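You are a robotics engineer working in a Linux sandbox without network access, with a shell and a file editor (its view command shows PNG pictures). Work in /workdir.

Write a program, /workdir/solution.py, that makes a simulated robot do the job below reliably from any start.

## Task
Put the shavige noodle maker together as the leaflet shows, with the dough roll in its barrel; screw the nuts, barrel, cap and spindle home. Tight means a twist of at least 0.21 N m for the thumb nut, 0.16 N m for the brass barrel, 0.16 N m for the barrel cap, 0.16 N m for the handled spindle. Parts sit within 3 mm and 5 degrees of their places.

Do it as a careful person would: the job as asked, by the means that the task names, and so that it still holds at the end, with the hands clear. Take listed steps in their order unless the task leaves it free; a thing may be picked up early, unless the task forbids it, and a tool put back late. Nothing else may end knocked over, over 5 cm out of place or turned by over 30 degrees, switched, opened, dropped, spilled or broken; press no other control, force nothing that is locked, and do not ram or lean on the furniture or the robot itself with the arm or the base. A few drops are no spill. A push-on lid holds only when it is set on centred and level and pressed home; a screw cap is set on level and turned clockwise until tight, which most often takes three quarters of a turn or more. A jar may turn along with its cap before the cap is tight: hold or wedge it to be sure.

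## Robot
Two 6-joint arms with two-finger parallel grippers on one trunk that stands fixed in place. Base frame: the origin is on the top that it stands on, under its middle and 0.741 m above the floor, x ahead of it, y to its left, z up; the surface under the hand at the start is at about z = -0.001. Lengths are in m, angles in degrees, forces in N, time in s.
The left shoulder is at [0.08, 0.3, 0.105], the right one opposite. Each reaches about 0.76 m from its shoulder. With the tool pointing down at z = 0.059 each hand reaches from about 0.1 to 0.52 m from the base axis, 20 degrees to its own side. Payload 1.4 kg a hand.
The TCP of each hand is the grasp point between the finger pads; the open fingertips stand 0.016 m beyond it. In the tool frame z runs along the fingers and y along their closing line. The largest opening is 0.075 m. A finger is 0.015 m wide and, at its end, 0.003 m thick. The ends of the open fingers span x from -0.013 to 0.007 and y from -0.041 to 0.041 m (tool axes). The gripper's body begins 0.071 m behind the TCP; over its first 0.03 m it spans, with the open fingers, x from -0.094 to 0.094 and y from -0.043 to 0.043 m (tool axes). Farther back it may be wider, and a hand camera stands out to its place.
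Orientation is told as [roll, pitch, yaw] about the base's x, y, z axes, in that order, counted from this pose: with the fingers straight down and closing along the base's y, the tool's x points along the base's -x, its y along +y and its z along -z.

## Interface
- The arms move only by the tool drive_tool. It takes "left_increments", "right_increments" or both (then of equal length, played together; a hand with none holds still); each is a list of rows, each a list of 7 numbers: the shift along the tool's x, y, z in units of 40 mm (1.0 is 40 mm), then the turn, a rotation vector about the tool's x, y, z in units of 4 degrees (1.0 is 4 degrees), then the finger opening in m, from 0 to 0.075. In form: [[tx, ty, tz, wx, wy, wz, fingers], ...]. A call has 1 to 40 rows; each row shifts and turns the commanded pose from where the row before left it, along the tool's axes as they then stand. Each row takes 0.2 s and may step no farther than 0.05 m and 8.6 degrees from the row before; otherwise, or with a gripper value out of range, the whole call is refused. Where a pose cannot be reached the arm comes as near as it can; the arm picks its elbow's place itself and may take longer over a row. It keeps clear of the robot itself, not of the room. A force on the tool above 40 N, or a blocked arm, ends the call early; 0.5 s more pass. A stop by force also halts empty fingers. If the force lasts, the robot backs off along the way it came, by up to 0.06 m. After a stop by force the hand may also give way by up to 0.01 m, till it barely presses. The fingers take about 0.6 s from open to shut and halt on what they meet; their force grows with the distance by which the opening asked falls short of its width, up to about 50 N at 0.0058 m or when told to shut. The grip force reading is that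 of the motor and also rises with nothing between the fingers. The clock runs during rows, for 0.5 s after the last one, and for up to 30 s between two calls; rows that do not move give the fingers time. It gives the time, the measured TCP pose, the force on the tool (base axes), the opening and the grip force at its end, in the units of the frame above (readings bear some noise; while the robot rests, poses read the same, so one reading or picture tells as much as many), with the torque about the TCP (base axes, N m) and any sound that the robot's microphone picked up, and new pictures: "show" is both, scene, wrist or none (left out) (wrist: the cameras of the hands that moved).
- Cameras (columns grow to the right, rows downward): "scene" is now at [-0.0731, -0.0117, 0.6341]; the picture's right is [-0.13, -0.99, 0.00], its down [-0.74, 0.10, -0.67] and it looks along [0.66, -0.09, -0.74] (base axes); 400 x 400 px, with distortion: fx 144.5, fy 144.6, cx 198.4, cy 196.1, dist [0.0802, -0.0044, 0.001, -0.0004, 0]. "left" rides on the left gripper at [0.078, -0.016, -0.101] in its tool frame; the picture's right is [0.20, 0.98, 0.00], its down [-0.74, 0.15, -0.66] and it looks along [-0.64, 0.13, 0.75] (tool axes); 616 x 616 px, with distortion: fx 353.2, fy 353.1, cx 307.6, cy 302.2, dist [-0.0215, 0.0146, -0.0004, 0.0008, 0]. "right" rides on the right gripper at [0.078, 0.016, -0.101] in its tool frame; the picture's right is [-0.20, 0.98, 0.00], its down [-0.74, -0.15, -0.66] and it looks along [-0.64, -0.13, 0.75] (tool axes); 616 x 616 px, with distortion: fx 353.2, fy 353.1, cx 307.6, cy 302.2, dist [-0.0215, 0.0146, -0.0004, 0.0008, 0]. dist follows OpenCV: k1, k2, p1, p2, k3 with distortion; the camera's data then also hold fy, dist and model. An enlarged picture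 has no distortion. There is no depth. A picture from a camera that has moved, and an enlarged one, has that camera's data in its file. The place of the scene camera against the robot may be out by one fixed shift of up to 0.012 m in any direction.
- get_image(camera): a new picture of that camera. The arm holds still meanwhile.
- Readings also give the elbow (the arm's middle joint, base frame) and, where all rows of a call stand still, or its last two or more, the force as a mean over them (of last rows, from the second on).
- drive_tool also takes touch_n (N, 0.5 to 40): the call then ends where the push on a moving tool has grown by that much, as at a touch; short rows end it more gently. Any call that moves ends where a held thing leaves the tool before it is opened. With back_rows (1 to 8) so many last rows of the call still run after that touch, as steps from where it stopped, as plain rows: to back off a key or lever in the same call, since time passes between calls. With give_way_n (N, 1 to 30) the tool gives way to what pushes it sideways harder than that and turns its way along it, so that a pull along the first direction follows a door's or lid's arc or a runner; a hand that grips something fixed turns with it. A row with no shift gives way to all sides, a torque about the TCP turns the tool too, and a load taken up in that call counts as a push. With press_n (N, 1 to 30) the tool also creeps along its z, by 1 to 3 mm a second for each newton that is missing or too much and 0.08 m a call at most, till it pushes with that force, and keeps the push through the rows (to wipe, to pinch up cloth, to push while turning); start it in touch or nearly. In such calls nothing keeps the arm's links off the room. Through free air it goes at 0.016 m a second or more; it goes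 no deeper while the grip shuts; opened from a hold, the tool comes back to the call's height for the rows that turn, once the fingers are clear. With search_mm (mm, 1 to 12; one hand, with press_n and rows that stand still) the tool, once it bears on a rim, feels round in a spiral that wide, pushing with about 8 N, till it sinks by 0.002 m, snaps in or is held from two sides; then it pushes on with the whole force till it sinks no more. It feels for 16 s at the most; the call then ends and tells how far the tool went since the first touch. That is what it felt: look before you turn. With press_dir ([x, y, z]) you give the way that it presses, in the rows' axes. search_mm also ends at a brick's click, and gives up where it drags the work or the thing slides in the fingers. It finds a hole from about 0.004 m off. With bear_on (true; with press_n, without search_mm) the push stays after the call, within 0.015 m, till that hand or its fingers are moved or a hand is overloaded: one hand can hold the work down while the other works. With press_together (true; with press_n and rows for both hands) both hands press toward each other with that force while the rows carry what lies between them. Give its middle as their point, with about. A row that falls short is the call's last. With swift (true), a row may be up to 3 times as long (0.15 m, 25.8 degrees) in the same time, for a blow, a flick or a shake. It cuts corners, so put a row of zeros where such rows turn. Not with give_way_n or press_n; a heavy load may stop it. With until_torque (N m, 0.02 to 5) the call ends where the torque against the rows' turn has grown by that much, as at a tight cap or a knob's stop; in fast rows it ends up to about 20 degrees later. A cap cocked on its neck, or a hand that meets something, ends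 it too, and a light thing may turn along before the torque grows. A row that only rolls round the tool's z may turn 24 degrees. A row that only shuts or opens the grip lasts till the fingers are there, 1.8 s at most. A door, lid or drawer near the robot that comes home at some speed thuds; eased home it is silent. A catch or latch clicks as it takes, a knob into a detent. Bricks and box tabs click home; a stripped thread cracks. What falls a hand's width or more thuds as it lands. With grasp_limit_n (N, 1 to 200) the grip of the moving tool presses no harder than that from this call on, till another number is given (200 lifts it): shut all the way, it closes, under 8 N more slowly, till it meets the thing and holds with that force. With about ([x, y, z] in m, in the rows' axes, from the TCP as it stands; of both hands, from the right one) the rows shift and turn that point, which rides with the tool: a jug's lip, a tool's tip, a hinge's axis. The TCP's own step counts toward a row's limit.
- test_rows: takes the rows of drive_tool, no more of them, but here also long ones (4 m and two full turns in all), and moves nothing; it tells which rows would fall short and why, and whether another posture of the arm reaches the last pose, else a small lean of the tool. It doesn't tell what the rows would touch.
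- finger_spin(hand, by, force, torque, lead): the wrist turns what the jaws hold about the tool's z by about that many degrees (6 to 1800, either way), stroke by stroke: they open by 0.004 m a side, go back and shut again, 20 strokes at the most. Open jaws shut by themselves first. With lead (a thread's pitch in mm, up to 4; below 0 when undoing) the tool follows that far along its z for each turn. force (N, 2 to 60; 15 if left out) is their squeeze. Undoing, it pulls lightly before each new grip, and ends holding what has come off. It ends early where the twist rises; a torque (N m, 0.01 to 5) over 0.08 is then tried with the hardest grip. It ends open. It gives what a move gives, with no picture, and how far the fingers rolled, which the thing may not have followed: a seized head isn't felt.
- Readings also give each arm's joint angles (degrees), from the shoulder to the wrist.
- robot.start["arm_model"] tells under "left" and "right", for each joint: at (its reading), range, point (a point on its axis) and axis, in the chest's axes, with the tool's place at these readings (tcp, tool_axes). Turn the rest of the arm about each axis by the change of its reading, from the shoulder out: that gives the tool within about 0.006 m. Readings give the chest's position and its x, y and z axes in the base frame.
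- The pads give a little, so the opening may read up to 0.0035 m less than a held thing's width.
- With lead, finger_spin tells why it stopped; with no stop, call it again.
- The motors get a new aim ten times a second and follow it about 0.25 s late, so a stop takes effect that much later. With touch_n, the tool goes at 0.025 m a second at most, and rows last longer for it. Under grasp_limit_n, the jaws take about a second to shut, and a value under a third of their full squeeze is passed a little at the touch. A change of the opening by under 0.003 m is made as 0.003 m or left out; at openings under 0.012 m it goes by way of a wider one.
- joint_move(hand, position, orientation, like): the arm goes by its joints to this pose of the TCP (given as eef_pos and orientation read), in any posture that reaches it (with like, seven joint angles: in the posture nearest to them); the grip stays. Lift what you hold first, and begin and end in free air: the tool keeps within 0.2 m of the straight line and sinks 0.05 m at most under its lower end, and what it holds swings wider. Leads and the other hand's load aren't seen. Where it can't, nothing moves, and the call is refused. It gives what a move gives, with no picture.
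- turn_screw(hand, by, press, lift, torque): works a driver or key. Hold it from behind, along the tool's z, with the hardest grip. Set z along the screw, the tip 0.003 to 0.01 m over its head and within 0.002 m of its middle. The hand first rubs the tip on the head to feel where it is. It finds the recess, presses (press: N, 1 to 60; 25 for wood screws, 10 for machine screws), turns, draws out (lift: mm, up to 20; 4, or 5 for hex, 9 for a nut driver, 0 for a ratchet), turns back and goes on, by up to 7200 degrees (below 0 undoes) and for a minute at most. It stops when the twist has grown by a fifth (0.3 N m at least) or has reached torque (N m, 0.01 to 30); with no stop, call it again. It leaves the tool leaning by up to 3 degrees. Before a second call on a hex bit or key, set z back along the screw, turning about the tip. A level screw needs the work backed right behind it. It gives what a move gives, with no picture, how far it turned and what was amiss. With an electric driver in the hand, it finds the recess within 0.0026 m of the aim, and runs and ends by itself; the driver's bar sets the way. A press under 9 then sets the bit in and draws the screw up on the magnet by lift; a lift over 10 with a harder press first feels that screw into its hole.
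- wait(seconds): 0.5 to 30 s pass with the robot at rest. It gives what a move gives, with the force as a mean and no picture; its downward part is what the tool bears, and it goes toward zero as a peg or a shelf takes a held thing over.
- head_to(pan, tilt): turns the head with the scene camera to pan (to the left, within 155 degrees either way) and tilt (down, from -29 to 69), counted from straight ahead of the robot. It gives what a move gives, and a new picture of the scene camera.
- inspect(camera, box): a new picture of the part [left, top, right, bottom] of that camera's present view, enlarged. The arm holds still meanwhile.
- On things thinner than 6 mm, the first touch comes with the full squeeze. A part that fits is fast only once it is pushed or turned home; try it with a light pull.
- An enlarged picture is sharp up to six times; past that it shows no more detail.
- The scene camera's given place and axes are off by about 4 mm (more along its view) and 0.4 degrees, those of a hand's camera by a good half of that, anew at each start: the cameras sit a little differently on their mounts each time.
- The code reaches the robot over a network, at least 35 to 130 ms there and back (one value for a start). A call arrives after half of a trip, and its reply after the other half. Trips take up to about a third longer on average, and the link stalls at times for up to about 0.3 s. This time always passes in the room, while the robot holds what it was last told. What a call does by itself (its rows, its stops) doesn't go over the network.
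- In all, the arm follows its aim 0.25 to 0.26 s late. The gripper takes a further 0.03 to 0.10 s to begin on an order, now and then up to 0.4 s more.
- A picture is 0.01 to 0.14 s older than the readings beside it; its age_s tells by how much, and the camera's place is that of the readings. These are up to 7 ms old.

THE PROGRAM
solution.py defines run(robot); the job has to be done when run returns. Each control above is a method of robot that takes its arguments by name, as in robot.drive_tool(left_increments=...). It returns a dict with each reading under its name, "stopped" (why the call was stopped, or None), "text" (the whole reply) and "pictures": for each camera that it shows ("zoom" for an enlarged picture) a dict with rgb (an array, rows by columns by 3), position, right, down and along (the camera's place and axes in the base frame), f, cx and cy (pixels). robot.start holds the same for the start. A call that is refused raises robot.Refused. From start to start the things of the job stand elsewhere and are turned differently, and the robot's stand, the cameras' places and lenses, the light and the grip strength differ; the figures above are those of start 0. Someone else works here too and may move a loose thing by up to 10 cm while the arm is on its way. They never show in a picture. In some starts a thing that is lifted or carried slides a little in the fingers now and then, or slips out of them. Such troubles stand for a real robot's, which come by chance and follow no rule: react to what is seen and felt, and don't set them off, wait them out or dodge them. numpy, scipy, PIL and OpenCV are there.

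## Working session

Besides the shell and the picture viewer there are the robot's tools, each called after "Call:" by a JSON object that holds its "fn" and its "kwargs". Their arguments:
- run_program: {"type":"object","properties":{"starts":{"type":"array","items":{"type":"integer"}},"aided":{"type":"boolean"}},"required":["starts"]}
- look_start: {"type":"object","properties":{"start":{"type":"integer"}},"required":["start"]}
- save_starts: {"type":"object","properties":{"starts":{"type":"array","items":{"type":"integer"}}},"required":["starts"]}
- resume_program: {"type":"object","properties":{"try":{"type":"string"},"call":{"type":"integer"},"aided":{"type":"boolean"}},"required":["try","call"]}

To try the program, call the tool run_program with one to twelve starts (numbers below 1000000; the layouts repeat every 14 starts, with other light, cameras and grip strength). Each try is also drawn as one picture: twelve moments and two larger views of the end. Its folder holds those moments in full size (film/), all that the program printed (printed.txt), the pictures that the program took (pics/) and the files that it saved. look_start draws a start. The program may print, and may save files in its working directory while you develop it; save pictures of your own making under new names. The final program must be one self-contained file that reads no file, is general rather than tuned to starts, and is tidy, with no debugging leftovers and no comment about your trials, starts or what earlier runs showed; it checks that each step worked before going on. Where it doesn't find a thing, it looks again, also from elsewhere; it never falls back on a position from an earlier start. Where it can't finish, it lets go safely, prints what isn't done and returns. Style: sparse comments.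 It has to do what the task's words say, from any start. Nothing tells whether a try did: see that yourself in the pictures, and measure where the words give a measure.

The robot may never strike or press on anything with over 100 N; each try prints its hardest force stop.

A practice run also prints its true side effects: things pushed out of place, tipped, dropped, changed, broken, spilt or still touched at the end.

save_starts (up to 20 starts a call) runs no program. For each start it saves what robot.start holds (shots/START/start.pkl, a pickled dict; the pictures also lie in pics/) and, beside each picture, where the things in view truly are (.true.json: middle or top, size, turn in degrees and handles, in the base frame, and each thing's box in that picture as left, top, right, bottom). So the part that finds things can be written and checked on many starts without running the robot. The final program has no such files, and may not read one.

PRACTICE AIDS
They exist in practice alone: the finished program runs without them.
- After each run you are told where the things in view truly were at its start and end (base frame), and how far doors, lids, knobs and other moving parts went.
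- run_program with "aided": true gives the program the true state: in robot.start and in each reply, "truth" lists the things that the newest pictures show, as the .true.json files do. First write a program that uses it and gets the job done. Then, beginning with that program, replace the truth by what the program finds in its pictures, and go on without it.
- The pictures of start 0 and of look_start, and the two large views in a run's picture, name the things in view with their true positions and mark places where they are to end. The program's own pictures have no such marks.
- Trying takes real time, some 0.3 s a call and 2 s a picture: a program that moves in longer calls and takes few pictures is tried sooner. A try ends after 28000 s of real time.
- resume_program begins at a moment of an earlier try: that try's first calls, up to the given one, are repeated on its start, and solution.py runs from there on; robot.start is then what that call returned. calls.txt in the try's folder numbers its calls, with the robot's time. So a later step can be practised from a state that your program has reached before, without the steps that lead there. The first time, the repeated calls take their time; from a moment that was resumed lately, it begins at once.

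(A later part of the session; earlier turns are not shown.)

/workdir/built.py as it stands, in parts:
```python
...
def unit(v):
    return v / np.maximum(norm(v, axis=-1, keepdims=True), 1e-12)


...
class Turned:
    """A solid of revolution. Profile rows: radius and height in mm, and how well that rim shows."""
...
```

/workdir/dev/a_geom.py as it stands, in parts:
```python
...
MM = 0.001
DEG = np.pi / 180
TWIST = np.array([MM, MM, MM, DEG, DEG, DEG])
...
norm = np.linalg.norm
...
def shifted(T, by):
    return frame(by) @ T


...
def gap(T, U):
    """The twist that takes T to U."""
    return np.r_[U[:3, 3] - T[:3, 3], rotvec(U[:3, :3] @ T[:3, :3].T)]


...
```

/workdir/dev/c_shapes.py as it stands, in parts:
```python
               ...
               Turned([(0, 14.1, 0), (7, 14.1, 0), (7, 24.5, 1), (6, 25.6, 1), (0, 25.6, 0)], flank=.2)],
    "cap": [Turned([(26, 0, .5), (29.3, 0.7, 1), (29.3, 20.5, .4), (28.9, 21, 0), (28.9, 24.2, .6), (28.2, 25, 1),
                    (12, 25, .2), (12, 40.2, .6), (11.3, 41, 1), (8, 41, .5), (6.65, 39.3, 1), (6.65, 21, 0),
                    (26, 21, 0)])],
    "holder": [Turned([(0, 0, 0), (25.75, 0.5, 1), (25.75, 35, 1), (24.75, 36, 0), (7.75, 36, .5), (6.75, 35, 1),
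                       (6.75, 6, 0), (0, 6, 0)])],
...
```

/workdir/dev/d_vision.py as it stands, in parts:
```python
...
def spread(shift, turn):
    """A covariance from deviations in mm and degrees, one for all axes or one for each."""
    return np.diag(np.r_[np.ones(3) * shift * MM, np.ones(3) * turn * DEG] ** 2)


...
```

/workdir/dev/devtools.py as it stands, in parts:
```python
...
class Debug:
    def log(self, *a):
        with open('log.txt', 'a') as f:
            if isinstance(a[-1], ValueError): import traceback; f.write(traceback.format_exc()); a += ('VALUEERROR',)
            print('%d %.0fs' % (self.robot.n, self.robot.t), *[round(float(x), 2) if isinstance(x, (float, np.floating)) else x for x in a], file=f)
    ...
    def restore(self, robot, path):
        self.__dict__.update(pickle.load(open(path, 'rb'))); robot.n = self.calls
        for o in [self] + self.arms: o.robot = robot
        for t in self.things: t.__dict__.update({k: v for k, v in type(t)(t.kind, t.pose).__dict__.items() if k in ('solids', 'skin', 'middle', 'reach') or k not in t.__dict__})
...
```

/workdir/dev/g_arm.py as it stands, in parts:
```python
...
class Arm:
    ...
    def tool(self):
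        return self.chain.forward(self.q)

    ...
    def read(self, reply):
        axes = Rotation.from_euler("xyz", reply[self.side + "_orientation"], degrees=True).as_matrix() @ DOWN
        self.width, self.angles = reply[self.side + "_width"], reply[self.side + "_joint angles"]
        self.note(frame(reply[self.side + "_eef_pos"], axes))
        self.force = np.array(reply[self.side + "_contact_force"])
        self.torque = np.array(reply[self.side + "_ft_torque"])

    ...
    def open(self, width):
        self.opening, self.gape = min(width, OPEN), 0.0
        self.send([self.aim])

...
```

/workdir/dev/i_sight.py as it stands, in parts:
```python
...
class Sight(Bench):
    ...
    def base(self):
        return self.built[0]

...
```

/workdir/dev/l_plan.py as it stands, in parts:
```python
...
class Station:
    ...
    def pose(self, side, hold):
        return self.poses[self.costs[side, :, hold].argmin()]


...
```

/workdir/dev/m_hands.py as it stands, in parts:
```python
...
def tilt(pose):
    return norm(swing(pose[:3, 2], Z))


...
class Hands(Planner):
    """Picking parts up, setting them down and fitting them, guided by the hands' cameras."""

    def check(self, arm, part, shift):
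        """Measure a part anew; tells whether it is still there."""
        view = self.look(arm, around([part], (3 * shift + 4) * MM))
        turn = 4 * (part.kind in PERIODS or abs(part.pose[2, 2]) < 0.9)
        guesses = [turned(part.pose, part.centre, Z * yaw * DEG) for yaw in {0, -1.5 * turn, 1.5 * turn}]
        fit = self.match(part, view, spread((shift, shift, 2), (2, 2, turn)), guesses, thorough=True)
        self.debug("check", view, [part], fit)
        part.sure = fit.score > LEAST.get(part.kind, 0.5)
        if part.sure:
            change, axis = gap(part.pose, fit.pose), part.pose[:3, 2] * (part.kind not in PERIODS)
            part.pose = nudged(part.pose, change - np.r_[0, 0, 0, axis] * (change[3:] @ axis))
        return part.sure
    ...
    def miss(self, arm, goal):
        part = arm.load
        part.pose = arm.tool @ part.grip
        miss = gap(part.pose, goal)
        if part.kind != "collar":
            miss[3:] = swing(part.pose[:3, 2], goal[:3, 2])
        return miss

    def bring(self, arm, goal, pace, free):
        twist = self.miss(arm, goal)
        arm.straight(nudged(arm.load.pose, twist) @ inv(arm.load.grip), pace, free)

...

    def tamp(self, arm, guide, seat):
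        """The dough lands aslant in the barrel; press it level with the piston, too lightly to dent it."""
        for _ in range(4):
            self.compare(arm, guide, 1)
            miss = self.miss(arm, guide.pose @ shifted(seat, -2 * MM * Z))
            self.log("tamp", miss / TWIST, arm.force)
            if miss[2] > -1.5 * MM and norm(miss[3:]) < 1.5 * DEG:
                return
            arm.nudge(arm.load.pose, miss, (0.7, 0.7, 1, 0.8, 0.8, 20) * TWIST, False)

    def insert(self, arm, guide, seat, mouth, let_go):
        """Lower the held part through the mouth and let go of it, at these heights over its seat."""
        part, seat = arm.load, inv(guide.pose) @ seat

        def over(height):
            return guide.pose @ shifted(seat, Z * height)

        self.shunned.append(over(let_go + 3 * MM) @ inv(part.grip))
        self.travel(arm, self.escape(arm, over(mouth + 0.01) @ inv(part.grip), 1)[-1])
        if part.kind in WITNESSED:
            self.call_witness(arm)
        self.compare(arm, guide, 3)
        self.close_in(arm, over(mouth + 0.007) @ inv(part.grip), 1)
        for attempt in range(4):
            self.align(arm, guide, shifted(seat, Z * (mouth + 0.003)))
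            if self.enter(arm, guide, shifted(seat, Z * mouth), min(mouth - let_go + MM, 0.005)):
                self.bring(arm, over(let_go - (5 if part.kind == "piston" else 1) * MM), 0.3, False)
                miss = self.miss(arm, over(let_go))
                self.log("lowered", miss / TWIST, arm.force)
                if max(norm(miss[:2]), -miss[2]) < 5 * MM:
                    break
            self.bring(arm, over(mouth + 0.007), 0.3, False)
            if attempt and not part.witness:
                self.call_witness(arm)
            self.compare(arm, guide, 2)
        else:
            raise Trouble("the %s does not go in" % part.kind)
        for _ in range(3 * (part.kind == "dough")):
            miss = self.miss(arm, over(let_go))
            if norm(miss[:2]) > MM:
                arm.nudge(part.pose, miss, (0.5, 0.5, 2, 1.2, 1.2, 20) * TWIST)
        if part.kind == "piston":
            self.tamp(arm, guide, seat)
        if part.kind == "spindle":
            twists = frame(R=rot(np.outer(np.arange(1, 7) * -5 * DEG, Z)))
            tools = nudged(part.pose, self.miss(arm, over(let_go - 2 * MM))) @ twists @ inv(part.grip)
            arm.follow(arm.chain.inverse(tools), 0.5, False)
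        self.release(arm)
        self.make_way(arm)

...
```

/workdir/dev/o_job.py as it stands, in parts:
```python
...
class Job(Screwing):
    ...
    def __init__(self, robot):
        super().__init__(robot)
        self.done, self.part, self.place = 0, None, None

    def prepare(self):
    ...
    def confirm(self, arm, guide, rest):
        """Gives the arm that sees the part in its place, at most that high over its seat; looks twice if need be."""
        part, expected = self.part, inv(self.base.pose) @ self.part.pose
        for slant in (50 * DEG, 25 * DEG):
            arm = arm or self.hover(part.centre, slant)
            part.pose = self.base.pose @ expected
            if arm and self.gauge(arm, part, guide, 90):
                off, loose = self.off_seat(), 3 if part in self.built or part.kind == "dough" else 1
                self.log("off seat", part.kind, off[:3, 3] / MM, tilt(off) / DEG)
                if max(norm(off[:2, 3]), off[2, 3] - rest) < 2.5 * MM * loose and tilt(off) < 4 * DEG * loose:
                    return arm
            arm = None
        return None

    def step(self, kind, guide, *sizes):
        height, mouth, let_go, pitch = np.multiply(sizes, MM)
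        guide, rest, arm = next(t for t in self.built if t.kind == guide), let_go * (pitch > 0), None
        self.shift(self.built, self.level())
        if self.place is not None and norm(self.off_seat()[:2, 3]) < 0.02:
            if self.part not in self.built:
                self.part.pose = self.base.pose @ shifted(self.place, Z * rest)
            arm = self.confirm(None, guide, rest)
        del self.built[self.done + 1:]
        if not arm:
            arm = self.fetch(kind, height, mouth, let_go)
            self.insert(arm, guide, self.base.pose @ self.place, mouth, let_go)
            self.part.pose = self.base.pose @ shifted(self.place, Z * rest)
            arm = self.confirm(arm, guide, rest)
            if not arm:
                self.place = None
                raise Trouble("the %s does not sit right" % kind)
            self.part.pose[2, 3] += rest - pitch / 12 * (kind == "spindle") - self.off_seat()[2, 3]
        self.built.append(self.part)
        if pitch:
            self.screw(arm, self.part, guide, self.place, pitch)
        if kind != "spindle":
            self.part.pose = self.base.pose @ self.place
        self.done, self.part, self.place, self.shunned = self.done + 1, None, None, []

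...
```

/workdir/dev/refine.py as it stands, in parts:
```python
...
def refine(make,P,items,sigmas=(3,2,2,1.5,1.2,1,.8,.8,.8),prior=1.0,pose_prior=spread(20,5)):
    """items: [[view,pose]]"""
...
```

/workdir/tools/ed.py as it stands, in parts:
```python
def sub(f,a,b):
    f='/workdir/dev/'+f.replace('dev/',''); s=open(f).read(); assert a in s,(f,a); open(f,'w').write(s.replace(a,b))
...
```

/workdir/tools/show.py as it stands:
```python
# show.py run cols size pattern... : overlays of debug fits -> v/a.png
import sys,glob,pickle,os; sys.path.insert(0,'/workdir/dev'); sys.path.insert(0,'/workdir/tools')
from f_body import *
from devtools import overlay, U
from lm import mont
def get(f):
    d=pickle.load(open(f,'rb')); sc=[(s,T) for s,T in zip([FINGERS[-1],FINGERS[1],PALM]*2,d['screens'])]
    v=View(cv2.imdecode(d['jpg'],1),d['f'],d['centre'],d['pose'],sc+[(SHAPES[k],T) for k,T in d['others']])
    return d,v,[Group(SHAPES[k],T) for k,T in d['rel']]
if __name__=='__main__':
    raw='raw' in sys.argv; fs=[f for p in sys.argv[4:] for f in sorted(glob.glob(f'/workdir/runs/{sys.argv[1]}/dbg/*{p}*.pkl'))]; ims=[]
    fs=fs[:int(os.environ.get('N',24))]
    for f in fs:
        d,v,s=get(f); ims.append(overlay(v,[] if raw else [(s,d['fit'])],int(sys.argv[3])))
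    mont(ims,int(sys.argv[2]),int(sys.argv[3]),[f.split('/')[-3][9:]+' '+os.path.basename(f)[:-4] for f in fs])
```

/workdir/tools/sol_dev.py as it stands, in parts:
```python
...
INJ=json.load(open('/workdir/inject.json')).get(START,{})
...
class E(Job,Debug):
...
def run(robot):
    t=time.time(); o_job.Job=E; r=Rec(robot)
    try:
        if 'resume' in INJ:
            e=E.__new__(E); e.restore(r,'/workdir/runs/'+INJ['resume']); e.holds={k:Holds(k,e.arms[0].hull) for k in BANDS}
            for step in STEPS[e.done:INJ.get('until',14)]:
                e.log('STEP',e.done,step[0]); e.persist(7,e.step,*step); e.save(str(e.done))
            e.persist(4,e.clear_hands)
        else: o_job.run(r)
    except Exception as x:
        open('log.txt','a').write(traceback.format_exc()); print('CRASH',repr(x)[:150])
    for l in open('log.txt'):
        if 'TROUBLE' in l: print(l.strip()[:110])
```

```bash
cd /workdir && ls -t tools | head -20; cat dev/devtools.py; sed -n 1,200p dev/h_bench.py
```

```text
pk.sh
sol_dev.py
ent.py
wall.py
fq.py
pref.py
dsq.py
bias.py
pc.py
dry.py
sagfit.py
stripe.py
guard2.py
ident2.py
build.py
ident.py
drops.py
guard.py
enters.py
ac.sh
import os, time, pickle
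from d_vision import *
np.set_printoptions(precision=2, suppress=True, linewidth=200)
U = np.r_[[MM] * 3, [DEG] * 3]


class Rec:
    """robot wrapper: counts calls, logs (pictures as png refs are in pics/)"""
    def __init__(s, robot):
        s.r = robot; s.start = robot.start; s.Refused = robot.Refused; s.n = 0; s.t = 0; s.truth = []; s.real = 0; s.last = robot.start
        s.f = open('calls.log', 'w')
    def __getattr__(s, n):
        if n.startswith('__'): raise AttributeError(n)
        def f(**k):
            s.n += 1; t = time.time()
            r = getattr(s.r, n)(**k); s.real += time.time() - t
            s.t = r.get('time', s.t); s.truth = r.get('truth') or s.truth; s.last = r
            extra = [l for l in r['text'].split('\n') if not l.startswith(('time', 'left_', 'right_', 'chest', 'head', 'left joints', 'right joints', 'truth'))]
            print(s.n, s.t, n, {a: (len(b) if a.endswith('increments') else b) for a, b in k.items()}, r.get('stopped'), ' | '.join(extra)[:300], file=s.f, flush=True)
            return r
        return f


def overlay(view, bodies, sz=420, gamma=.7):
    ls = [Outline(s, T, view, 7) for s, T in bodies]; px = np.vstack([l.pixels for l in ls] + [np.zeros((0, 2))])
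    H, W = view.rgb.shape[:2]; s = sz / max(W, H)
    im = cv2.resize((255 * (view.rgb / 255.) ** gamma).astype(np.uint8), None, fx=s, fy=s, interpolation=cv2.INTER_AREA)
    for l, c in zip(ls, [(255, 0, 0), (0, 255, 0), (0, 255, 255), (255, 0, 255)] * 20):
        for u in (l.pixels + .5) * s - .5: cv2.circle(im, tuple(np.round(u * 16).astype(int)), 9, c, -1, cv2.LINE_AA, 4)
    return im


class Debug:
    def log(self, *a):
        with open('log.txt', 'a') as f:
            if isinstance(a[-1], ValueError): import traceback; f.write(traceback.format_exc()); a += ('VALUEERROR',)
            print('%d %.0fs' % (self.robot.n, self.robot.t), *[round(float(x), 2) if isinstance(x, (float, np.floating)) else x for x in a], file=f)
    def debug(self, tag, view, things, fit):
        os.makedirs('dbg', exist_ok=True)
        first = things[0]; rel = [(t.kind, inv(first.pose) @ t.pose) for t in things]
        others = [(t.kind, t.pose) for t in self.things if t not in things and norm(t.pose[:3, 3] - first.pose[:3, 3]) < .2]
        name = 'dbg/%04d_%s_%s' % (self.robot.n, tag, first.kind)
        self.log('  ', tag, first.kind, 'score %.2f seen %.2f' % (fit.score, fit.seen), gap(first.pose, fit.pose) / U)
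        pickle.dump(dict(jpg=cv2.imencode('.jpg', view.rgb, [cv2.IMWRITE_JPEG_QUALITY, 97, cv2.IMWRITE_JPEG_SAMPLING_FACTOR, cv2.IMWRITE_JPEG_SAMPLING_FACTOR_444])[1], f=view.f, centre=view.centre, pose=view.pose,
                         screens=[T for _, T in view.screens], rel=rel, others=others, guess=first.pose, fit=fit.pose, score=fit.score, truth=self.robot.truth), open(name + '.pkl', 'wb'))
    def save(self, name):
        r = self.robot; self.log('SAVE', name)
        for o in [self] + self.arms: o.robot = None
        self.calls = r.n
        pickle.dump(self.__dict__, open('state_%s.pkl' % name, 'wb'))
        for o in [self] + self.arms: o.robot = r
    def restore(self, robot, path):
        self.__dict__.update(pickle.load(open(path, 'rb'))); robot.n = self.calls
        for o in [self] + self.arms: o.robot = robot
        for t in self.things: t.__dict__.update({k: v for k, v in type(t)(t.kind, t.pose).__dict__.items() if k in ('solids', 'skin', 'middle', 'reach') or k not in t.__dict__})
    def debug_plan(self, plan):
        os.makedirs('dbg', exist_ok=True); im = plan.rgb.copy()
        for t in self.things:
            for u in Outline(t.solids, t.pose, plan, 4).pixels.round().astype(int): im[u[1], u[0]] = (255, 0, 0)
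        r, c = np.nonzero(plan.valid[::8, ::8]); cv2.imwrite('dbg/%04d_plan.jpg' % self.robot.n, im[r.min() * 8:r.max() * 8, c.min() * 8:c.max() * 8, ::-1])
        pickle.dump((cv2.imencode('.jpg', plan.rgb, [cv2.IMWRITE_JPEG_QUALITY, 97, cv2.IMWRITE_JPEG_SAMPLING_FACTOR, cv2.IMWRITE_JPEG_SAMPLING_FACTOR_444])[1], plan.f, plan.table, plan.pose, np.packbits(plan.valid), [(t.kind, t.pose) for t in self.things]), open('dbg/%04d.plan' % self.robot.n, 'wb'))


def watch(Arm):
    """log aim - motors after every send"""
    send = Arm.send
    def spy(self, aims, **o):
        try: return send(self, aims, **o)
        finally:
            if hasattr(self.robot, 'f'):
                a = np.asarray(aims)[-1]
                print('    lag', (a - self.motors) / DEG, gap(self.chain.forward(self.motors), self.chain.forward(a)) / U, 'q', (self.motors / DEG).round(), 'F', self.force, file=self.robot.f, flush=True)
    Arm.send = spy
from g_arm import *


class Thing:
    def __init__(self, kind, pose):
        self.kind, self.solids, self.pose = kind, SHAPES[kind], pose
        self.skin, self.sure, self.evidence = SKINS[kind], True, 0
        self.middle = (self.skin.max(0) + self.skin.min(0)) / 2 * Z
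        self.reach = norm(self.skin - self.middle, axis=1).max()

    @property
    def centre(self):
        return apply(self.pose, self.middle)


SKINS = {kind: np.vstack([s.skin(6 * MM) for s in solids]) for kind, solids in SHAPES.items()}
HULLS = {kind: [p[ConvexHull(p).vertices] for p in (s.skin(3 * MM) for s in solids)] for kind, solids in SHAPES.items()}
PERIODS = {"base": 120, "collar": 120, "spindle": 180}


class Bench:
    """What is known of the table and the things on it, and the ways of the arms among them."""

    FAR = 0.03
    CELL = 0.008
    # The room at the robot's sides is not mapped, so the arms pass there drawn in.
    SPAN = 0.7

    def __init__(self, robot):
        self.robot, self.table = robot, 0.0
        self.arms = [Arm(robot, side) for side in ("left", "right")]
        self.plates = [Thing("plate", frame(arm.chain.points[0] * (1, 1, 0))) for arm in self.arms]
        self.feet = np.vstack([carried(plate.pose, FOOT) for plate in self.plates])
        self.things, self.clutter, self.corner = list(self.plates), np.ones((2, 2, 2)), np.zeros(3)
        self.lens, self.scene_fix = robot.start["pictures"]["scene"], np.eye(4)

    def other(self, arm):
        return self.arms[arm is self.arms[0]]

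    def nearest(self, point):
        return sorted(self.arms, key=lambda arm: (not arm.ready, norm(arm.chain.points[0] - point)))

    def distance(self, balls, things):
        """For each set of balls, how far it keeps from the things, counted up to FAR."""
        flat, owner = balls.reshape(-1, 4), np.repeat(np.arange(len(balls)), balls.shape[1])
        least, low, high = np.full(len(balls), self.FAR), flat.min(0), flat.max(0)
        for thing in things:
            centre, reach = thing.centre, thing.reach + self.FAR
            if norm(np.clip(centre, low[:3], high[:3]) - centre) > reach + high[3]:
                continue
            near = np.flatnonzero(abs(flat[:, 2] - centre[2]) < reach + flat[:, 3])
            near = near[norm(flat[near, :3] - centre, axis=1) < reach + flat[near, 3]]
            local = apply(inv(thing.pose), flat[near, :3]) + Z * 0.006 * (thing.kind == "saucer")
            for solid in thing.solids:
                np.minimum.at(least, owner[near], solid.distance(local) - flat[near, 3])
        return least

    def room(self, balls, skip=()):
        cells = np.moveaxis(balls[..., :3] - self.corner, -1, 0) / self.CELL
        room = ndimage.map_coordinates(self.clutter, cells, order=1, mode="nearest") - balls[..., 3]
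        return np.minimum(room.min(1), self.distance(balls, [t for t in self.things if t not in skip]))

    def clearance(self, arm, q, hand, skip=(), alone=False):
        """For each row of joint angles, the least distance to anything; the fingertips may come closer to the table."""
        result, other = np.full(len(q), -1.0), self.other(arm)
        fixed = [POLE] + other.hull.balls(other.q, other.hull.hand(other.width)[::-9])[:1 if alone else 6]
        knuckles = KNUCKLES + FINGER_DOTS[-1][0] - hand[0]
        knuckles = np.vstack([knuckles, knuckles * (1, -1, 1, 1)])
        reached = np.flatnonzero(arm.chain.margin(q - arm.offsets) > 1.5 * DEG)
        for rows in np.array_split(reached, len(reached) // 64 + 1) if len(reached) else ():
            links = arm.hull.balls(q[rows], hand)
            balls = np.concatenate(links[2:], 1)
            outer = np.concatenate(links[3:5] + [links[5][:, hand[:, 3] > 2 * MM], links[5][:, ::12]], 1)
            heights = balls[..., 2] - balls[..., 3] - self.table
            heights[:, -len(hand):] += 0.006 * (norm(hand[:, :3], axis=1) < 0.05)
            read = inv(arm.chain.stand) @ arm.chain.forward(q[rows] - arm.offsets - arm.chain.droop(q[rows]))
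            result[rows] = np.min([self.room(balls, skip), heights.min(1), apart(carried(read, knuckles), self.feet),
                                   apart(outer, np.concatenate(links[:2], 1)) - 0.008,
                                   apart(np.concatenate([links[2], outer], 1), np.vstack(fixed)) + 0.004], 0)
        return result

    def hand(self, arm):
        """The balls of a hand with what it holds."""
        balls = arm.hull.hand(arm.width if arm.load else arm.opening)
        if arm.load:
            balls = np.vstack([balls, np.insert(apply(arm.load.grip, arm.load.skin[::3]), 3, 2 * MM, 1)])
        return balls

    def route(self, arm, goal):
        """Joint angles to pass on the way to goal, keeping well clear but for the two ends."""
        hand, skip = self.hand(arm), [arm.load]
        if arm.chain.margin(goal - arm.offsets) < 1.5 * DEG:
            raise Blocked("a pose is out of reach")
        ends = np.array([arm.within(arm.q), goal])
        places, slack = arm.chain.forward(ends)[:, :3, 3], self.clearance(arm, ends, hand, skip)

        def passable(q):
            points = arm.chain.forward(q)[:, :3, 3]
            away = norm(points[:, None] - places, axis=2)
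            good = points[:, 2] > np.minimum(self.table + 0.11, (places[:, 2] - 0.02 + 0.6 * away).min(1))
            good &= arm.span(q) < max(self.SPAN, arm.span(ends).max() + 0.02)
            need = np.minimum(0.022, (slack - 0.003 + 0.15 * away).min(1))
            good[good] = self.clearance(arm, q[good], hand, skip) >= need[good]
            return good

        def joined(a, b):
            way = np.linspace(a, b, int(norm((b - a) * [1, 1, 1, .6, .6, .4]) / (2.5 * DEG)) + 2)
            return passable(way[3::7]).all() and passable(way).all()

        if joined(*ends):
            return ends[1:]
        trees, rng = [[ends[:1]], [ends[1:]]], np.random.default_rng(0)
        vias = [np.array([-100, 8, 66, 76, 90, 0]) * DEG] * int(ends[:, 0].min() < -90 * DEG)
        vias = np.array(vias + [arm.chain.raised(q, height) for height in (0.04, 0.1, 0.18) for q in ends])
        for scale in (10, 20, 30, 45, 60, 60):
            vias = vias[passable(vias) & (abs(arm.chain.inverse(arm.chain.forward(vias)) - vias).max(1) < 1e-3)]
            for via in vias[:14]:
                ways = [next((np.vstack([way, via]) for way in sorted(tree, key=lambda w: norm(w[-1] - via))[:4]
                              if joined(way[-1], via)), None) for tree in trees]
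                if all(way is not None for way in ways):
                    way = [*ways[0], *ways[1][-2::-1]]
                    for k in range(len(way) - 2, 0, -1):
                        if len(way) > 3 and joined(way[k - 1], way[k + 1]):
                            del way[k]
                    return way[1:]
                for tree, way in zip(trees, ways):
                    tree += [] if way is None else [way]
            vias = np.linspace(*ends, 80) + rng.normal(0, scale * DEG, (80, 6)) * [.6, 1, 1, 1, .5, .5]
            vias = vias[norm(vias[:, None] - ends, axis=2).sum(1).argsort()]
        raise Blocked("no clear way for the %s arm" % arm.side)

    def travel(self, arm, goal):
        for _ in range(2):
            if arm.adrift:
                arm.regain_aim()
            self.other(arm).adrift = True
            arm.follow(self.route(arm, goal))
            arm.adrift = norm(gap(arm.tool, arm.chain.forward(goal))[:3]) > (12 if arm.load else 6) * MM
            self.log("arrived", gap(arm.tool, arm.chain.forward(goal)) / TWIST, "ADRIFT" * int(arm.adrift))
            if not arm.adrift:
                break

    def upward(self, tools):
        """The way up from tool poses; it slants away from an arm's foot that is near."""
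        rays = (tools[..., None, :3, 3] - self.feet[:, :3]) * (1, 1, 0)
        return Z + 0.6 * unit((rays * (norm(rays, axis=-1, keepdims=True) < 0.09)).sum(-2))

    def escape(self, arm, tool, least=5):
        """Joint angles, a centimetre apart, that lead from a tool pose out into the open."""
        start, back, options = arm.chain.inverse(tool), -tool[:3, 2], []
        if np.isnan(start).any():
            raise Trouble("a pose is out of reach")
        for direction in (unit(self.upward(tool)), unit(Z + back), back, unit(back * (1, 1, 0.1))):
            way = [start]
            for _ in range(12):
                q = arm.chain.inverse(shifted(arm.chain.forward(way[-1]), 0.01 * direction))
                reached = arm.chain.margin(q - arm.offsets) > 3 * DEG
                way.append(q if reached else arm.within(arm.chain.raised(way[-1], 0.01)))
            room = self.clearance(arm, np.array(way), self.hand(arm), [arm.load])
            end = least + np.minimum(room[least:], 0.012).argmax()
            loss = np.maximum(min(room[0], 0.004) - room[:end + 1], 0).sum() + 0.2 * max(0.012 - room[end], 0)
            options.append((loss, way[:end + 1]))
            if loss < 0.5 * MM:
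                break
        return min(options, key=lambda option: option[0])[1]

    def close_in(self, arm, tool, least=5):
        way = self.escape(arm, tool, least)
        if arm.adrift or abs(way[-1] - arm.q).max() > 6 * DEG:
            self.travel(arm, way[-1])
        arm.follow(way[::-1], 0.45)

    def withdraw(self, arm):
        arm.follow(self.escape(arm, arm.tool)[1:], 0.5)

    def camera(self, arm):
        return arm.tool @ arm.mount if arm else self.scene_fix @ camera_pose(self.lens)

    def raw_pixels(self, arm, points):
        lens, c = arm.lens if arm else self.lens, apply(inv(self.camera(arm)), points)
        x = np.clip(c[:, :2] / np.maximum(c[:, 2:], 0.01), -2, 2)
        r2 = (x ** 2).sum(1, keepdims=True)
        return x * (1 + lens["dist"][0] * r2 + lens["dist"][1] * r2 ** 2) * lens["f"] + [lens["cx"], lens["cy"]]

    def look(self, arm, points):
        """An enlarged view of the points, by the camera of that arm or, for None, the scene camera."""
        size = len((arm.lens if arm else self.lens)["rgb"])
        u = np.clip(self.raw_pixels(arm, points), 0, size)
        half = max(np.ptp(u, axis=0).max() / 2, size / 12)
        middle = np.clip((u.max(0) + u.min(0)) / 2, half, size - half)
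        corners = [int(round(v)) for v in np.r_[middle - half, middle + half]]
        picture = self.robot.inspect(camera=arm.side if arm else "scene", box=corners)["pictures"]["zoom"]
        if arm:
            arm.note(camera_pose(picture) @ inv(arm.given_mount))
        pose = self.camera(arm) if arm else self.scene_fix @ camera_pose(picture)
        return View(picture["rgb"], picture["f"], (picture["cx"], picture["cy"]), pose,
                    gripper(arm.tool, arm.width) if arm else [])
```

```bash
cd /workdir && cat tools/pref.py tools/dsq.py | head -70; cat dev/i_sight.py | head -60
```

```text
import sys,glob,re; sys.path.insert(0,'tools')
from show import *
from refine import refine
kind=sys.argv[1]
items=[]
for run in sorted(glob.glob('runs/04[2-7]_*')):
    for pat in ('held','cross','check'):
        for f in sorted(glob.glob(run+'/dbg/*_%s_%s.pkl'%(pat,kind)))[:1]:
            d,v,s=get(f)
            if d['score']>.55: items.append([v,d['fit']])
print(len(items))
if kind=='piston':
    mk=lambda r0,z0,z1,r1,h,k,kz,k1,kh:[Turned([(0,0,0),(r0,0,.3),(20.72,z0,1),(20.72,z1,1),(r1,h,.5),(0,h,0)]),Turned([(0,h,0),(k,h,0),(k,kz,1),(k1,kh,1),(0,kh,0)],flank=.2)]
    refine(mk,dict(r0=19.2,z0=1.5,z1=13.1,r1=19.7,h=14.1,k=7.05,kz=24.8,k1=6.05,kh=25.8),items,prior=.3)
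else:
    mk=lambda r0,z0,h,ri,f:[Turned([(0,0,0),(r0,0,.3),(20.7,z0,.4),(20.7,h,1),(ri,h,.5),(ri,f,0),(0,f,0)],flank=.2)]
    refine(mk,dict(r0=19.7,z0=1,h=12.1,ri=17.65,f=3),items,prior=.3)
import sys,glob,re; sys.path.insert(0,'tools')
from show import *
for run in sorted(glob.glob('runs/04[2-7]_*')):
    fs=sorted(glob.glob(run+'/dbg/*_held_dough.pkl'))
    if not fs: continue
    log=open(run+'/log.txt').read(); w=re.findall(r'shut (\S+)',log[:log.index('held dough')])[-1]
    d,v,s=get(fs[min(1,len(fs)-1)]); tool=d['screens'][2]; T=d['fit']; c=T[:3,:3].T@tool[:3,1]
    out=[]
    for k in np.arange(.80,.97,.02):
        sol=[Group(SHAPES['dough'],frame(R=np.eye(3)-(1-k)*np.outer(c,c)))]
        ax=np.kron(np.eye(2),np.array([np.cross(tool[:3,1],Z),tool[:3,1],Z]).T)
        f=locate(sol,[T],ax@spread((1,.5,2.5),(.8,4,0))@ax.T,[v],3); out.append(f.score)
    print(run[5:],w,len(fs),'%.2f'%d['score'],np.array(out))
from h_bench import *


def around(things, margin):
    points = np.vstack([apply(thing.pose, thing.skin[::5]) for thing in things])
    return np.vstack([points + margin * axis for axis in np.vstack([np.eye(3), -np.eye(3)])])


def in_line(eye, a, b):
    rays = np.array([a.centre, b.centre]) - eye
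    return norm(unit(rays[0]) - unit(rays[1])) < ((a.reach, b.reach) / norm(rays, axis=1)).sum()


class Sight(Bench):
    """Measuring things with the cameras, and the arms' errors with them."""

    def __init__(self, robot):
        super().__init__(robot)
        self.built, self.sightings, self.fingers = [], [], {}

    @property
    def base(self):
        return self.built[0]

    def match(self, thing, view, prior, guesses=(), anchor=None, thorough=False):
        """Fit a thing near any of the guesses or, without them, from where it is thought to be; nothing is moved."""
        eye = view.pose[:3, 3]
        view = view.behind([(t.solids, t.pose) for t in self.things if t is not thing and in_line(eye, t, thing)])
        if not len(guesses):
            return Fit(thing.solids, thing.pose if anchor is None else anchor, prior, [view], start=thing.pose)
        scale = view.f / norm(thing.centre - eye) * np.sqrt(prior[:2, :2].max())
        fit = locate(thing.solids, guesses, prior, [view], int(np.clip(scale / 7, 2, 8)))
        return shake(thing.solids, fit, prior, view) if thorough else fit

    def shift(self, things, pose):
        change = pose @ inv(things[0].pose)
        for thing in things:
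            thing.pose = change @ thing.pose

    def viewpoints(self, arm, point, near, far, lowest, count=600, leans=(-20, 45)):
        """Joint angles from which the hand's camera has the point well in its picture."""
        rng = np.random.default_rng(1)
        yaw = heading(point - arm.chain.points[0]) + rng.uniform(-110, 110, count) * DEG
        axes = grip_axes(yaw, rng.uniform(*leans, count) * DEG) @ rot(np.outer(rng.uniform(-30, 30, count) * DEG, X))
        seen = apply(arm.mount, np.outer(rng.uniform(near, far, count), unit(np.array([0, -0.42, 1]))))
        poses = frame(point - np.einsum("nij,nj->ni", axes, seen), axes)
        q = arm.chain.inverse(poses[poses[:, 2, 3] > self.table + lowest])
        q = q[arm.chain.margin(q) > 7 * DEG]
        return q[(self.clearance(arm, q, self.hand(arm), [arm.load]) >= self.FAR) & (arm.span(q) < self.SPAN + 0.05)]

    def sight_base(self, arm, view, prior):
        pose, ray = self.base.pose, unit(self.base.centre - view.pose[:3, 3])
        guesses = [nudged(pose, np.r_[far * ray, roll * ray] * np.sqrt(np.diag(prior)))
                   for far in range(-2, 3) for roll in range(-2, 3)]
        fit = self.match(self.base, view, prior, guesses, thorough=True)
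        self.debug("base", view, [self.base], fit)
        if fit.score < 0.5 or fit.seen < 0.4:
            return False
        scatter = inv(fit.info + inv(spread(30, 10))) + spread(0.4, 0.15)
        self.sightings.append((arm, arm.links + arm.sag if arm else None, inv(self.camera(arm)) @ fit.pose,
```

```bash
cd /workdir && cat > tools/cref.py <<'E'
import sys,glob,re; sys.path.insert(0,'tools')
from show import *
from refine import refine
items=[]
for run in sorted(glob.glob('runs/04[2-7]_*')+glob.glob('runs/050_*')):
    for pat in ('held','cross','check'):
        for f in sorted(glob.glob(run+'/dbg/*_%s_cap.pkl'%pat))[:1]:
            d,v,s=get(f)
            if d['score']>.55: items.append([v,d['fit']])
print(len(items))
R=float(sys.argv[1])
mk=lambda r0,z0,z1,r1,z2,r2,h,k,kz,k1,kh,ki,kb,kbz:[Turned([(r0,0,.5),(R,z0,1),(R,z1,.4),(r1,21,0),(r1,z2,.6),(r2,h,1),(k,h,.2),(k,kz,.6),(k1,kh,1),(ki,kh,.5),(kb,kbz,1),(kb,21,0),(26,21,0)])]
refine(mk,dict(r0=26,z0=.7,z1=20.5,r1=29.1,z2=24.2,r2=28.4,h=25,k=12.1,kz=40.2,k1=11.4,kh=41,ki=8,kb=6.7,kbz=39.3),items,prior=.3)
E
timeout 500 python tools/cref.py 29.5 | tail -3; N=4 python tools/show.py 050_start47 4 400 held_cap; grep -c . runs/050_start47/log.txt; ls runs/050_start47/dbg | grep held_cap | head -3
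```

```text
35
score 0.81 r0=26.48(0.14) z0=0.57(0.06) z1=20.29(0.06) r1=29.12(0.01) z2=24.19(0.06) r2=28.47(0.01) h=25.03(0.06) k=12.02(0.01) kz=40.32(0.06) k1=11.36(0.01) kh=41.09(0.06) ki=8.09(0.01) kb=6.61(0.01) kbz=39.51(0.06)
761
0548_held_cap.pkl
0550_held_cap.pkl
0552_held_cap.pkl
```

View /workdir/v/a.png

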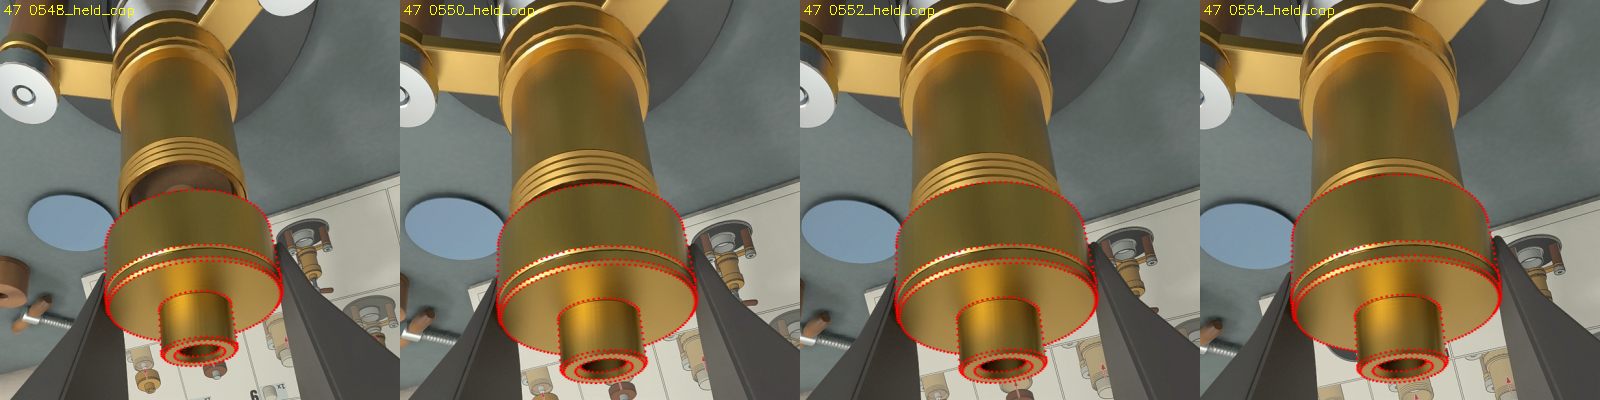

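```bash
cd /workdir && cat > tools/cshift.py <<'E'
import sys,glob,re; sys.path.insert(0,'tools')
from show import *
new=[Turned([(26.5,0,.5),(29.5,0.6,1),(29.5,20.3,.4),(29.1,21,0),(29.1,24.2,.6),(28.5,25,1),(12,25,.2),(12,40.3,.6),(11.35,41.1,1),(8.1,41.1,.5),(6.6,39.5,1),(6.6,21,0),(26,21,0)])]
for run in sorted(glob.glob('runs/04[25]_*')+glob.glob('runs/050_*')):
    L=open(run+'/log.txt').read()
    m=re.search(r'STEP 12 cap.*?\n(\d+) \S+ lowered \[(.*?)\]',L,re.S)
    if not m: continue
    f=[f for f in sorted(glob.glob(run+'/dbg/*_held_cap.pkl')) if int(f.split('/')[-1][:4])<int(m[1])][-1]
    d,v,s=get(f); tool=d['screens'][2]; T=d['fit']
    ax=np.kron(np.eye(2),np.array([np.cross(tool[:3,1],Z),tool[:3,1],Z]).T); P=ax@spread((2.5,.5,2.5),(.8,4,0))@ax.T
    a=Fit(SHAPES['cap'],T,P,[v]); b=Fit(new,T,P,[v]); hor=unit((T[:3,3]-v.pose[:3,3])*(1,1,0)); low=np.array(m[2].split(),float)
    g=gap(a.pose,b.pose)
    print(run[5:],'%.2f %.2f'%(a.score,b.score),np.round([g[:3]@hor/MM,g[2]/MM,g[3:]@np.cross(Z,hor)/DEG],2),'lowered',np.round([low[:3]@hor,low[2]],2))
E
python tools/cshift.py; python tools/ent.py 050
```

```text
042_start20 0.81 0.83 [ 0.8  -0.5   0.14] lowered [ 0.07 -0.61]
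042_start22 0.79 0.80 [ 0.87 -0.44  0.13] lowered [ 0.76 -0.46]
042_start23 0.73 0.74 [ 0.8  -0.5   0.14] lowered [0.81 0.17]
042_start26 0.79 0.80 [ 0.78 -0.47  0.13] lowered [-0.07 -0.72]
042_start27 0.72 0.73 [ 0.83 -0.35  0.12] lowered [ 0.93 -0.51]
045_start25 0.78 0.80 [ 0.78 -0.48  0.14] lowered [ 1.4  -0.53]
045_start28 0.77 0.79 [ 0.81 -0.51  0.12] lowered [ 0.53 -0.26]
045_start30 0.79 0.81 [ 0.72 -0.59  0.14] lowered [ 0.57 -0.4 ]
045_start33 0.78 0.80 [ 0.77 -0.5   0.15] lowered [ 0.56 -0.24]
045_start34 0.75 0.76 [ 0.8  -0.49  0.13] lowered [ 0.91 -0.02]
045_start39 0.77 0.77 [ 0.78 -0.51  0.13] lowered [ 0.77 -0.39]
050_start43 0.78 0.79 [ 0.76 -0.06  0.06] lowered [ 0.51 -0.07]
050_start46 0.83 0.84 [ 0.72 -0.63  0.14] lowered [ 1.14 -0.67]
050_start47 0.82 0.84 [ 0.78 -0.45  0.13] lowered [ 1.63 -0.44]
050_start49 0.77 0.78 [ 0.77 -0.47  0.14] lowered [0.74 0.13]
050_start52 0.78 0.79 [ 0.74 -0.62  0.14] lowered [ 1.03 -0.77]
050_start55 0.82 0.84 [ 0.81 -0.48  0.13] lowered [0.71 0.03]
cup 6 enter [-0.7 -0.3  3.8] [0.6 0.4 0.4] lowered [-0.1 -0.  -0.4] [0.4 0.5 0.2] pushes 111112
leg 18 enter [ 0.3 -0.   5. ] [0.5 0.1 1. ] lowered [-0.1  0.1 -0.3] [0.7 0.3 0.7] pushes 111111121112111112
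collar 6 enter [-0.3 -0.   4.6] [0.2 0.3 0.8] lowered [-0.5  0.3 -0.8] [0.5 0.4 0.4] pushes 111111
nut 18 enter [0.2 0.  4.6] [0.6 0.4 1.2] lowered [ 0.2 -0.2 -0.4] [0.6 0.4 0.4] pushes 112111111111111111
sieve 6 enter [-0.4 -0.1  3.8] [0.6 0.2 0.4] lowered [-0.4 -0.1 -0.5] [0.5 0.6 0.7] pushes 111112
barrel 7 enter [ 0.1 -0.   6. ] [0.8 0.3 1.8] lowered [-0.2 -0.1 -1.1] [1.2 0.4 2.1] pushes 1112111
dough 6 enter [0.2 0.  5.5] [0.8 0.1 0.8] lowered [-0.2 -0.1  1.1] [0.6 0.5 0.6] pushes 111111
piston 7 enter [-0.3  0.   4.3] [0.5 0.1 0.6] lowered [-0.3 -0.3  1.1] [0.3 0.3 0.5] pushes 1711111
cap 6 enter [ 0.7 -0.   2.9] [0.2 0.1 0.2] lowered [ 0.9 -0.  -0.3] [0.4 0.2 0.3] pushes 114112
spindle 6 enter [-0.4  0.2  3.6] [0.4 0.4 0.6] lowered [-0.2  0.   0.2] [0.5 0.4 1. ] pushes 111111
```

```bash
cd /workdir && cat tools/ed.py && python - <<'E'
import sys; sys.path.insert(0,'tools')
from ed import *
s=open('dev/c_shapes.py').read()
a=s.index('    "cap": [Turned('); b=s.index('    "holder"')
s=s[:a]+'''    "cap": [Turned([(26.5, 0, .5), (29.5, 0.6, 1), (29.5, 20.3, .4), (29.1, 21, 0), (29.1, 24.2, .6), (28.5, 25, 1),
                    (12, 25, .2), (12, 40.3, .6), (11.35, 41.1, 1), (8.1, 41.1, .5), (6.6, 39.5, 1), (6.6, 21, 0),
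                    (26, 21, 0)])],
'''+s[b:]
open('dev/c_shapes.py','w').write(s)
s=open('dev/m_hands.py').read()
a=s.index('    def tamp('); b=s.index('    def insert(')
s=s[:a]+'''    def tamp(self, arm, seat):
        """The dough lands aslant: press it level, too lightly to dent it, and prop the piston against its leaning."""
        for aside, height in ((0, -10), (3.5, 3), (3.5, -2)):
            self.bring(arm, shifted(seat, (aside * self.leaning + height * Z) * MM), 0.3, False)
            self.log("tamp", self.miss(arm, seat) / TWIST, arm.force)

'''+s[b:]
s=s.replace('''self.bring(arm, over(let_go - (5 if part.kind == "piston" else 1) * MM), 0.3, False)''','''self.bring(arm, over(let_go - (5 if part.kind == "piston" else 1) * MM), 0.3, False)''')
s=s.replace("self.tamp(arm, guide, seat)","self.tamp(arm, over(0))")
s=s.replace('''    """Picking parts up, setting them down and fitting them, guided by the hands' cameras."""
''','''    """Picking parts up, setting them down and fitting them, guided by the hands' cameras."""

    def __init__(self, robot):
        super().__init__(robot)
        self.leaning = np.zeros(3)
''')
open('dev/m_hands.py','w').write(s)
s=open('dev/o_job.py').read()
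s=s.replace('''                self.log("off seat", part.kind, off[:3, 3] / MM, tilt(off) / DEG)
                if max(norm(off[:2, 3]), off[2, 3] - rest) < 2.5 * MM * loose and tilt(off) < 4 * DEG * loose:
''','''                self.log("off seat", part.kind, off[:3, 3] / MM, tilt(off) / DEG)
                self.leaning = unit(part.pose[:3, 2] * (1, 1, 0))
                degrees = 2 if part.kind == "piston" and len(self.shunned) < 6 else 4 * loose
                if max(norm(off[:2, 3]), off[2, 3] - rest) < 2.5 * MM * loose and tilt(off) < degrees * DEG:
''')
open('dev/o_job.py','w').write(s)
E
grep -n "def unit" -A3 dev/a_geom.py; cat dev/l_plan.py
```

```text
def sub(f,a,b):
    f='/workdir/dev/'+f.replace('dev/',''); s=open(f).read(); assert a in s,(f,a); open(f,'w').write(s.replace(a,b))
def between(f,a,b,new):
    f='/workdir/dev/'+f.replace('dev/',''); s=open(f).read(); i=s.index(a); j=s.index(b,i+1) if b else len(s); open(f,'w').write(s[:i]+new+s[j:])
26:def unit(v):
27-    return v / np.maximum(norm(v, axis=-1, keepdims=True), 1e-12)
28-
29-
from k_survey import *

# Where a part can be held: how far the fingertips reach from its top and from its bottom, its width there,
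# and how far beyond the TCP its axis lies (mm).
HANDLE = (25, 37, 16.6, 11.5)
WIDE_OPEN = (4, 13.5, 27, 12.5)
BANDS = {"cup": [(17, 13, 62, 8)], "leg": [(30, 30, 24, 8)], "collar": [(10.5, 19, 49, 8)],
         "nut": [(4, 13.5, 27, 8), WIDE_OPEN], "sieve": [(6, 9, 41, 8)],
         "barrel": [(30, 45, 49, 8), (3, 12, 58.6, 8)], "dough": [(23, 13, 38, 8)],
         "piston": [(15.5, 25, 14, 8), (3, 14, 41, 8)], "cap": [(6, 20, 58.6, 8)],
         "spindle": [(58, 72, 20, 8), (33, 47, 12, 11.5), (16, 32, 12, 11.5), HANDLE]}
PAD = np.array([-1, 0, 8]) * MM
GAP = 0.014


def spins(step, end=360):
    return frame(R=rot(np.outer(np.arange(0, end, step) * DEG, Z)))


def grasp(band, yaw, lean):
    """Tool poses in the frame of a part."""
    axes, pad = grip_axes(*np.broadcast_arrays(yaw, lean)), np.r_[PAD[:2], band[3] * MM]
    tips = axes[..., 2, :] @ (FINGERS[1][0].corners[:4] - pad).T
    height = np.where(axes[..., 2, 2] < 0.01, band[0] * MM - tips.min(-1), band[1] * MM - tips.max(-1))
    return frame(np.multiply.outer(height, Z) - axes @ pad, axes)


class Holds:
    """All the ways to hold one kind of part, with a cost for how little of it the pads touch."""

    def __init__(self, kind, hull):
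        def depth(points):
            return -np.min([solid.distance(points) for solid in SHAPES[kind]], 0)

        axis, rows = np.outer(np.arange(0.25, 80, 0.5) * MM, (0, 0, 1, 0)), []
        for band in BANDS[kind]:
            width, mount = band[2] * MM, ACROSS if band is HANDLE else np.eye(4)
            yaw, lean = np.mgrid[0:360 if band is HANDLE else PERIODS.get(kind, 1):15, -180:180:7.5].reshape(2, -1)
            tools, core = mount @ grasp(band, yaw * DEG, lean * DEG), carried(mount, axis)
            touch = ((FINGERS[1][0].distance(carried(inv(tools), core)[..., :3] + Y * MM) < 0)
                     & (depth(core[:, :3] + tools[:, None, :3, 1] * (width / 2 - 0.8 * MM)) > 0)).sum(1) / 2
            balls = carried(tools, hull.hand(width + 4 * MM))
            good = (touch > 1) & ((depth(balls[..., :3]) + balls[..., 3]).max(1) < 0)
            sizes = np.outer((width, OPEN if band is WIDE_OPEN else min(width + GAP, OPEN)), good[good])
            rows.append((tools[good], *sizes, 25 / touch[good] ** 2 + 3 * (band != BANDS[kind][0])))
        self.tools, self.widths, self.openings, self.costs = map(np.concatenate, zip(*rows))


class Station:
    """Poses of a part that are as good as each other, and what each hold costs each arm there."""

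    def __init__(self, poses, costs):
        self.poses, self.costs, self.best = poses, costs, costs.min(1)

    def pose(self, side, hold):
        return self.poses[self.costs[side, :, hold].argmin()]


class Planner(Survey):
    """Choosing hands and holds, with stops on the table where a single hold will not do."""

    STOP = 10.0

    def __init__(self, robot):
        super().__init__(robot)
        self.holds, self.shunned = {kind: Holds(kind, self.arms[0].hull) for kind in BANDS}, []

    def awkwardness(self, arm, tools, opening, lift, skip):
        """The cost of reaching each tool pose and rising from it; infinite where that cannot be done."""
        cost, hand = np.full(tools.shape[:-2], np.inf), arm.hull.hand(opening)
        rind = hand[ConvexHull(hand[:, :3]).vertices]
        able = (tools[..., 2, :3] @ rind[:, :3].T - rind[:, 3]).min(-1) + tools[..., 2, 3] > self.table - 0.003
        if not (arm.ready and able.any()):
            return cost
        tools = tools[able]
        out = (tools[:, :3, 3] - arm.chain.points[0]) * (1, 1, 0)
        q = arm.chain.inverse(shifted(tools, np.array([0 * out, lift * self.upward(tools), 0.03 * out])))
        margin = arm.chain.margin(q - arm.offsets) / DEG
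        margin = np.where(margin[2] > 0, margin[:2].min(0), -1)
        room = np.where(margin > 3, self.FAR, -1.0)
        for level in q[:2]:
            room[room > 0] = np.minimum(room[room > 0], self.clearance(arm, level[room > 0], hand, skip, True))
        total = (16 * np.exp(-abs(room) / 0.002) + 10 * np.exp((3 - margin) / 3.5) + (norm(out, axis=1) / 0.5) ** 4
                 + 6 * (1 + tools[:, 2, 2]) + (tools[:, 2, 1] / 0.2) ** 2
                 + ((q[0, :, 4] / DEG - 90) / 45) ** 2 + (q[0, :, 5] / DEG / 110) ** 2)
        for tool in self.shunned:
            total += 5 * (abs((tools - tool)[:, :3] / (0.35, 0.35, 0.35, 0.03)).max((1, 2)) < 1)
        cost[able] = np.where(room > 0, total, np.inf)
        return cost

    def station(self, kind, poses, lift=0.03, skip=()):
        holds = self.holds[kind]
        costs = np.zeros((2, len(poses), len(holds.tools)))
        for side, arm in enumerate(self.arms):
            for opening in np.unique(holds.openings):
                alike = holds.openings == opening
                costs[side][:, alike] = self.awkwardness(arm, poses[:, None] @ holds.tools[alike], opening, lift, skip)
        return Station(poses, costs)

    def rest(self, part, pose):
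        return self.station(part.kind, pose @ spins(PERIODS.get(part.kind, 10)), skip=[part])

    def free_spots(self, part):
        """A roomy place on the table for each arm and one for both, not far from the part."""
        spots = np.array(box(np.arange(0.14, 0.55, 0.015), np.arange(-0.7, 0.7, 0.015), [self.table]))
        spots = spots[self.plan.at(self.plan.valid, spots)]
        room = self.room(np.insert(spots + 0.01 * Z, 3, 0.075, 1)[:, None], [part])
        off = np.array([(norm(spots - arm.chain.points[0], axis=1) - 0.38) ** 2 for arm in self.arms])
        worth = room - 0.04 * norm(spots - part.centre, axis=1) - 2.5 * np.vstack([off, off.max(0)])
        return spots[np.unique(np.where(room > part.reach - 0.065, worth, worth - 1).argmax(1))]

    def stops(self, part, tilts):
        """Stations on the table at which a part can be left and taken anew."""
        poses = [resting(part.kind, tilt, yaw) for tilt in tilts for yaw in headings(part.kind, tilt, 20)]
        return [self.rest(part, shifted(pose, spot - apply(pose, part.middle) * (1, 1, 0)))
                for spot in self.free_spots(part) for pose in poses]

    def next_move(self, part, start, goal):
        """The arm's number, the hold and the station for the first stage of the cheapest way to the goal."""
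        costs, stations = self.holds[part.kind].costs, [goal]
        firm = [0] * (part.kind != "spindle") + [t for t in TILTS[part.kind] if abs(t - 90) < 9]
        for tilts, enough in (([], self.STOP + 3 + (costs + goal.best).min()), (firm, np.inf), ([100], np.inf)):
            stations += self.stops(part, tilts) if tilts else []
            table = np.array([station.best for station in stations])
            onward = np.r_[0, np.full(len(stations) - 1, np.inf)]
            for _ in range(4):
                arrival = table + onward[:, None, None]
                onward = np.r_[0, self.STOP + (table[1:] + costs + arrival.min(0)).min((1, 2), initial=np.inf)]
            total = start.best + costs + arrival
            if total.min() < enough:
                index, side, hold = np.unravel_index(total.argmin(), total.shape)
                self.log("move", part.kind, "stop" if index else "goal", side, "lean", np.arctan2(-self.holds[part.kind].tools[hold][2, 0], -self.holds[part.kind].tools[hold][2, 2]) / DEG, self.holds[part.kind].widths[hold] / MM, "cost", start.best[side, hold], costs[hold], table[index, side, hold], onward[index])
                return side, hold, stations[index]
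        part.sure = False
        raise Trouble("no hand can bring the %s to its place" % part.kind)
```

```bash
cd /workdir && python - <<'E'
import sys; sys.path.insert(0,'tools')
from ed import *
sub('o_job.py','len(self.shunned) < 6','self.fittings < 3')
sub('o_job.py','''        self.done, self.part, self.place = 0, None, None
''','''        self.done, self.part, self.place, self.fittings = 0, None, None, 0
''')
sub('o_job.py','''            self.insert(arm, guide, self.base.pose @ self.place, mouth, let_go)
''','''            self.insert(arm, guide, self.base.pose @ self.place, mouth, let_go)
            self.fittings += 1
''')
sub('o_job.py','self.done, self.part, self.place, self.shunned = self.done + 1, None, None, []','self.done, self.part, self.place, self.fittings, self.shunned = self.done + 1, None, None, 0, []')
s=open('tools/sol_dev.py').read()
s=s.replace("e=E.__new__(E); e.restore(","e=E.__new__(E); e.leaning=unit(np.array(INJ.get('lean',[0,0])+[0.])); e.fittings=0; e.restore(")
open('tools/sol_dev.py','w').write(s)
E
cp tools/sol_dev.py solution.py; echo '{"52":{"peek":1,"resume":"050_start52/state_11.pkl","lean":[-3.75,3.91]}}' > inject.json; cd dev && python -c "import o_job"
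```

```text
(no output)
```

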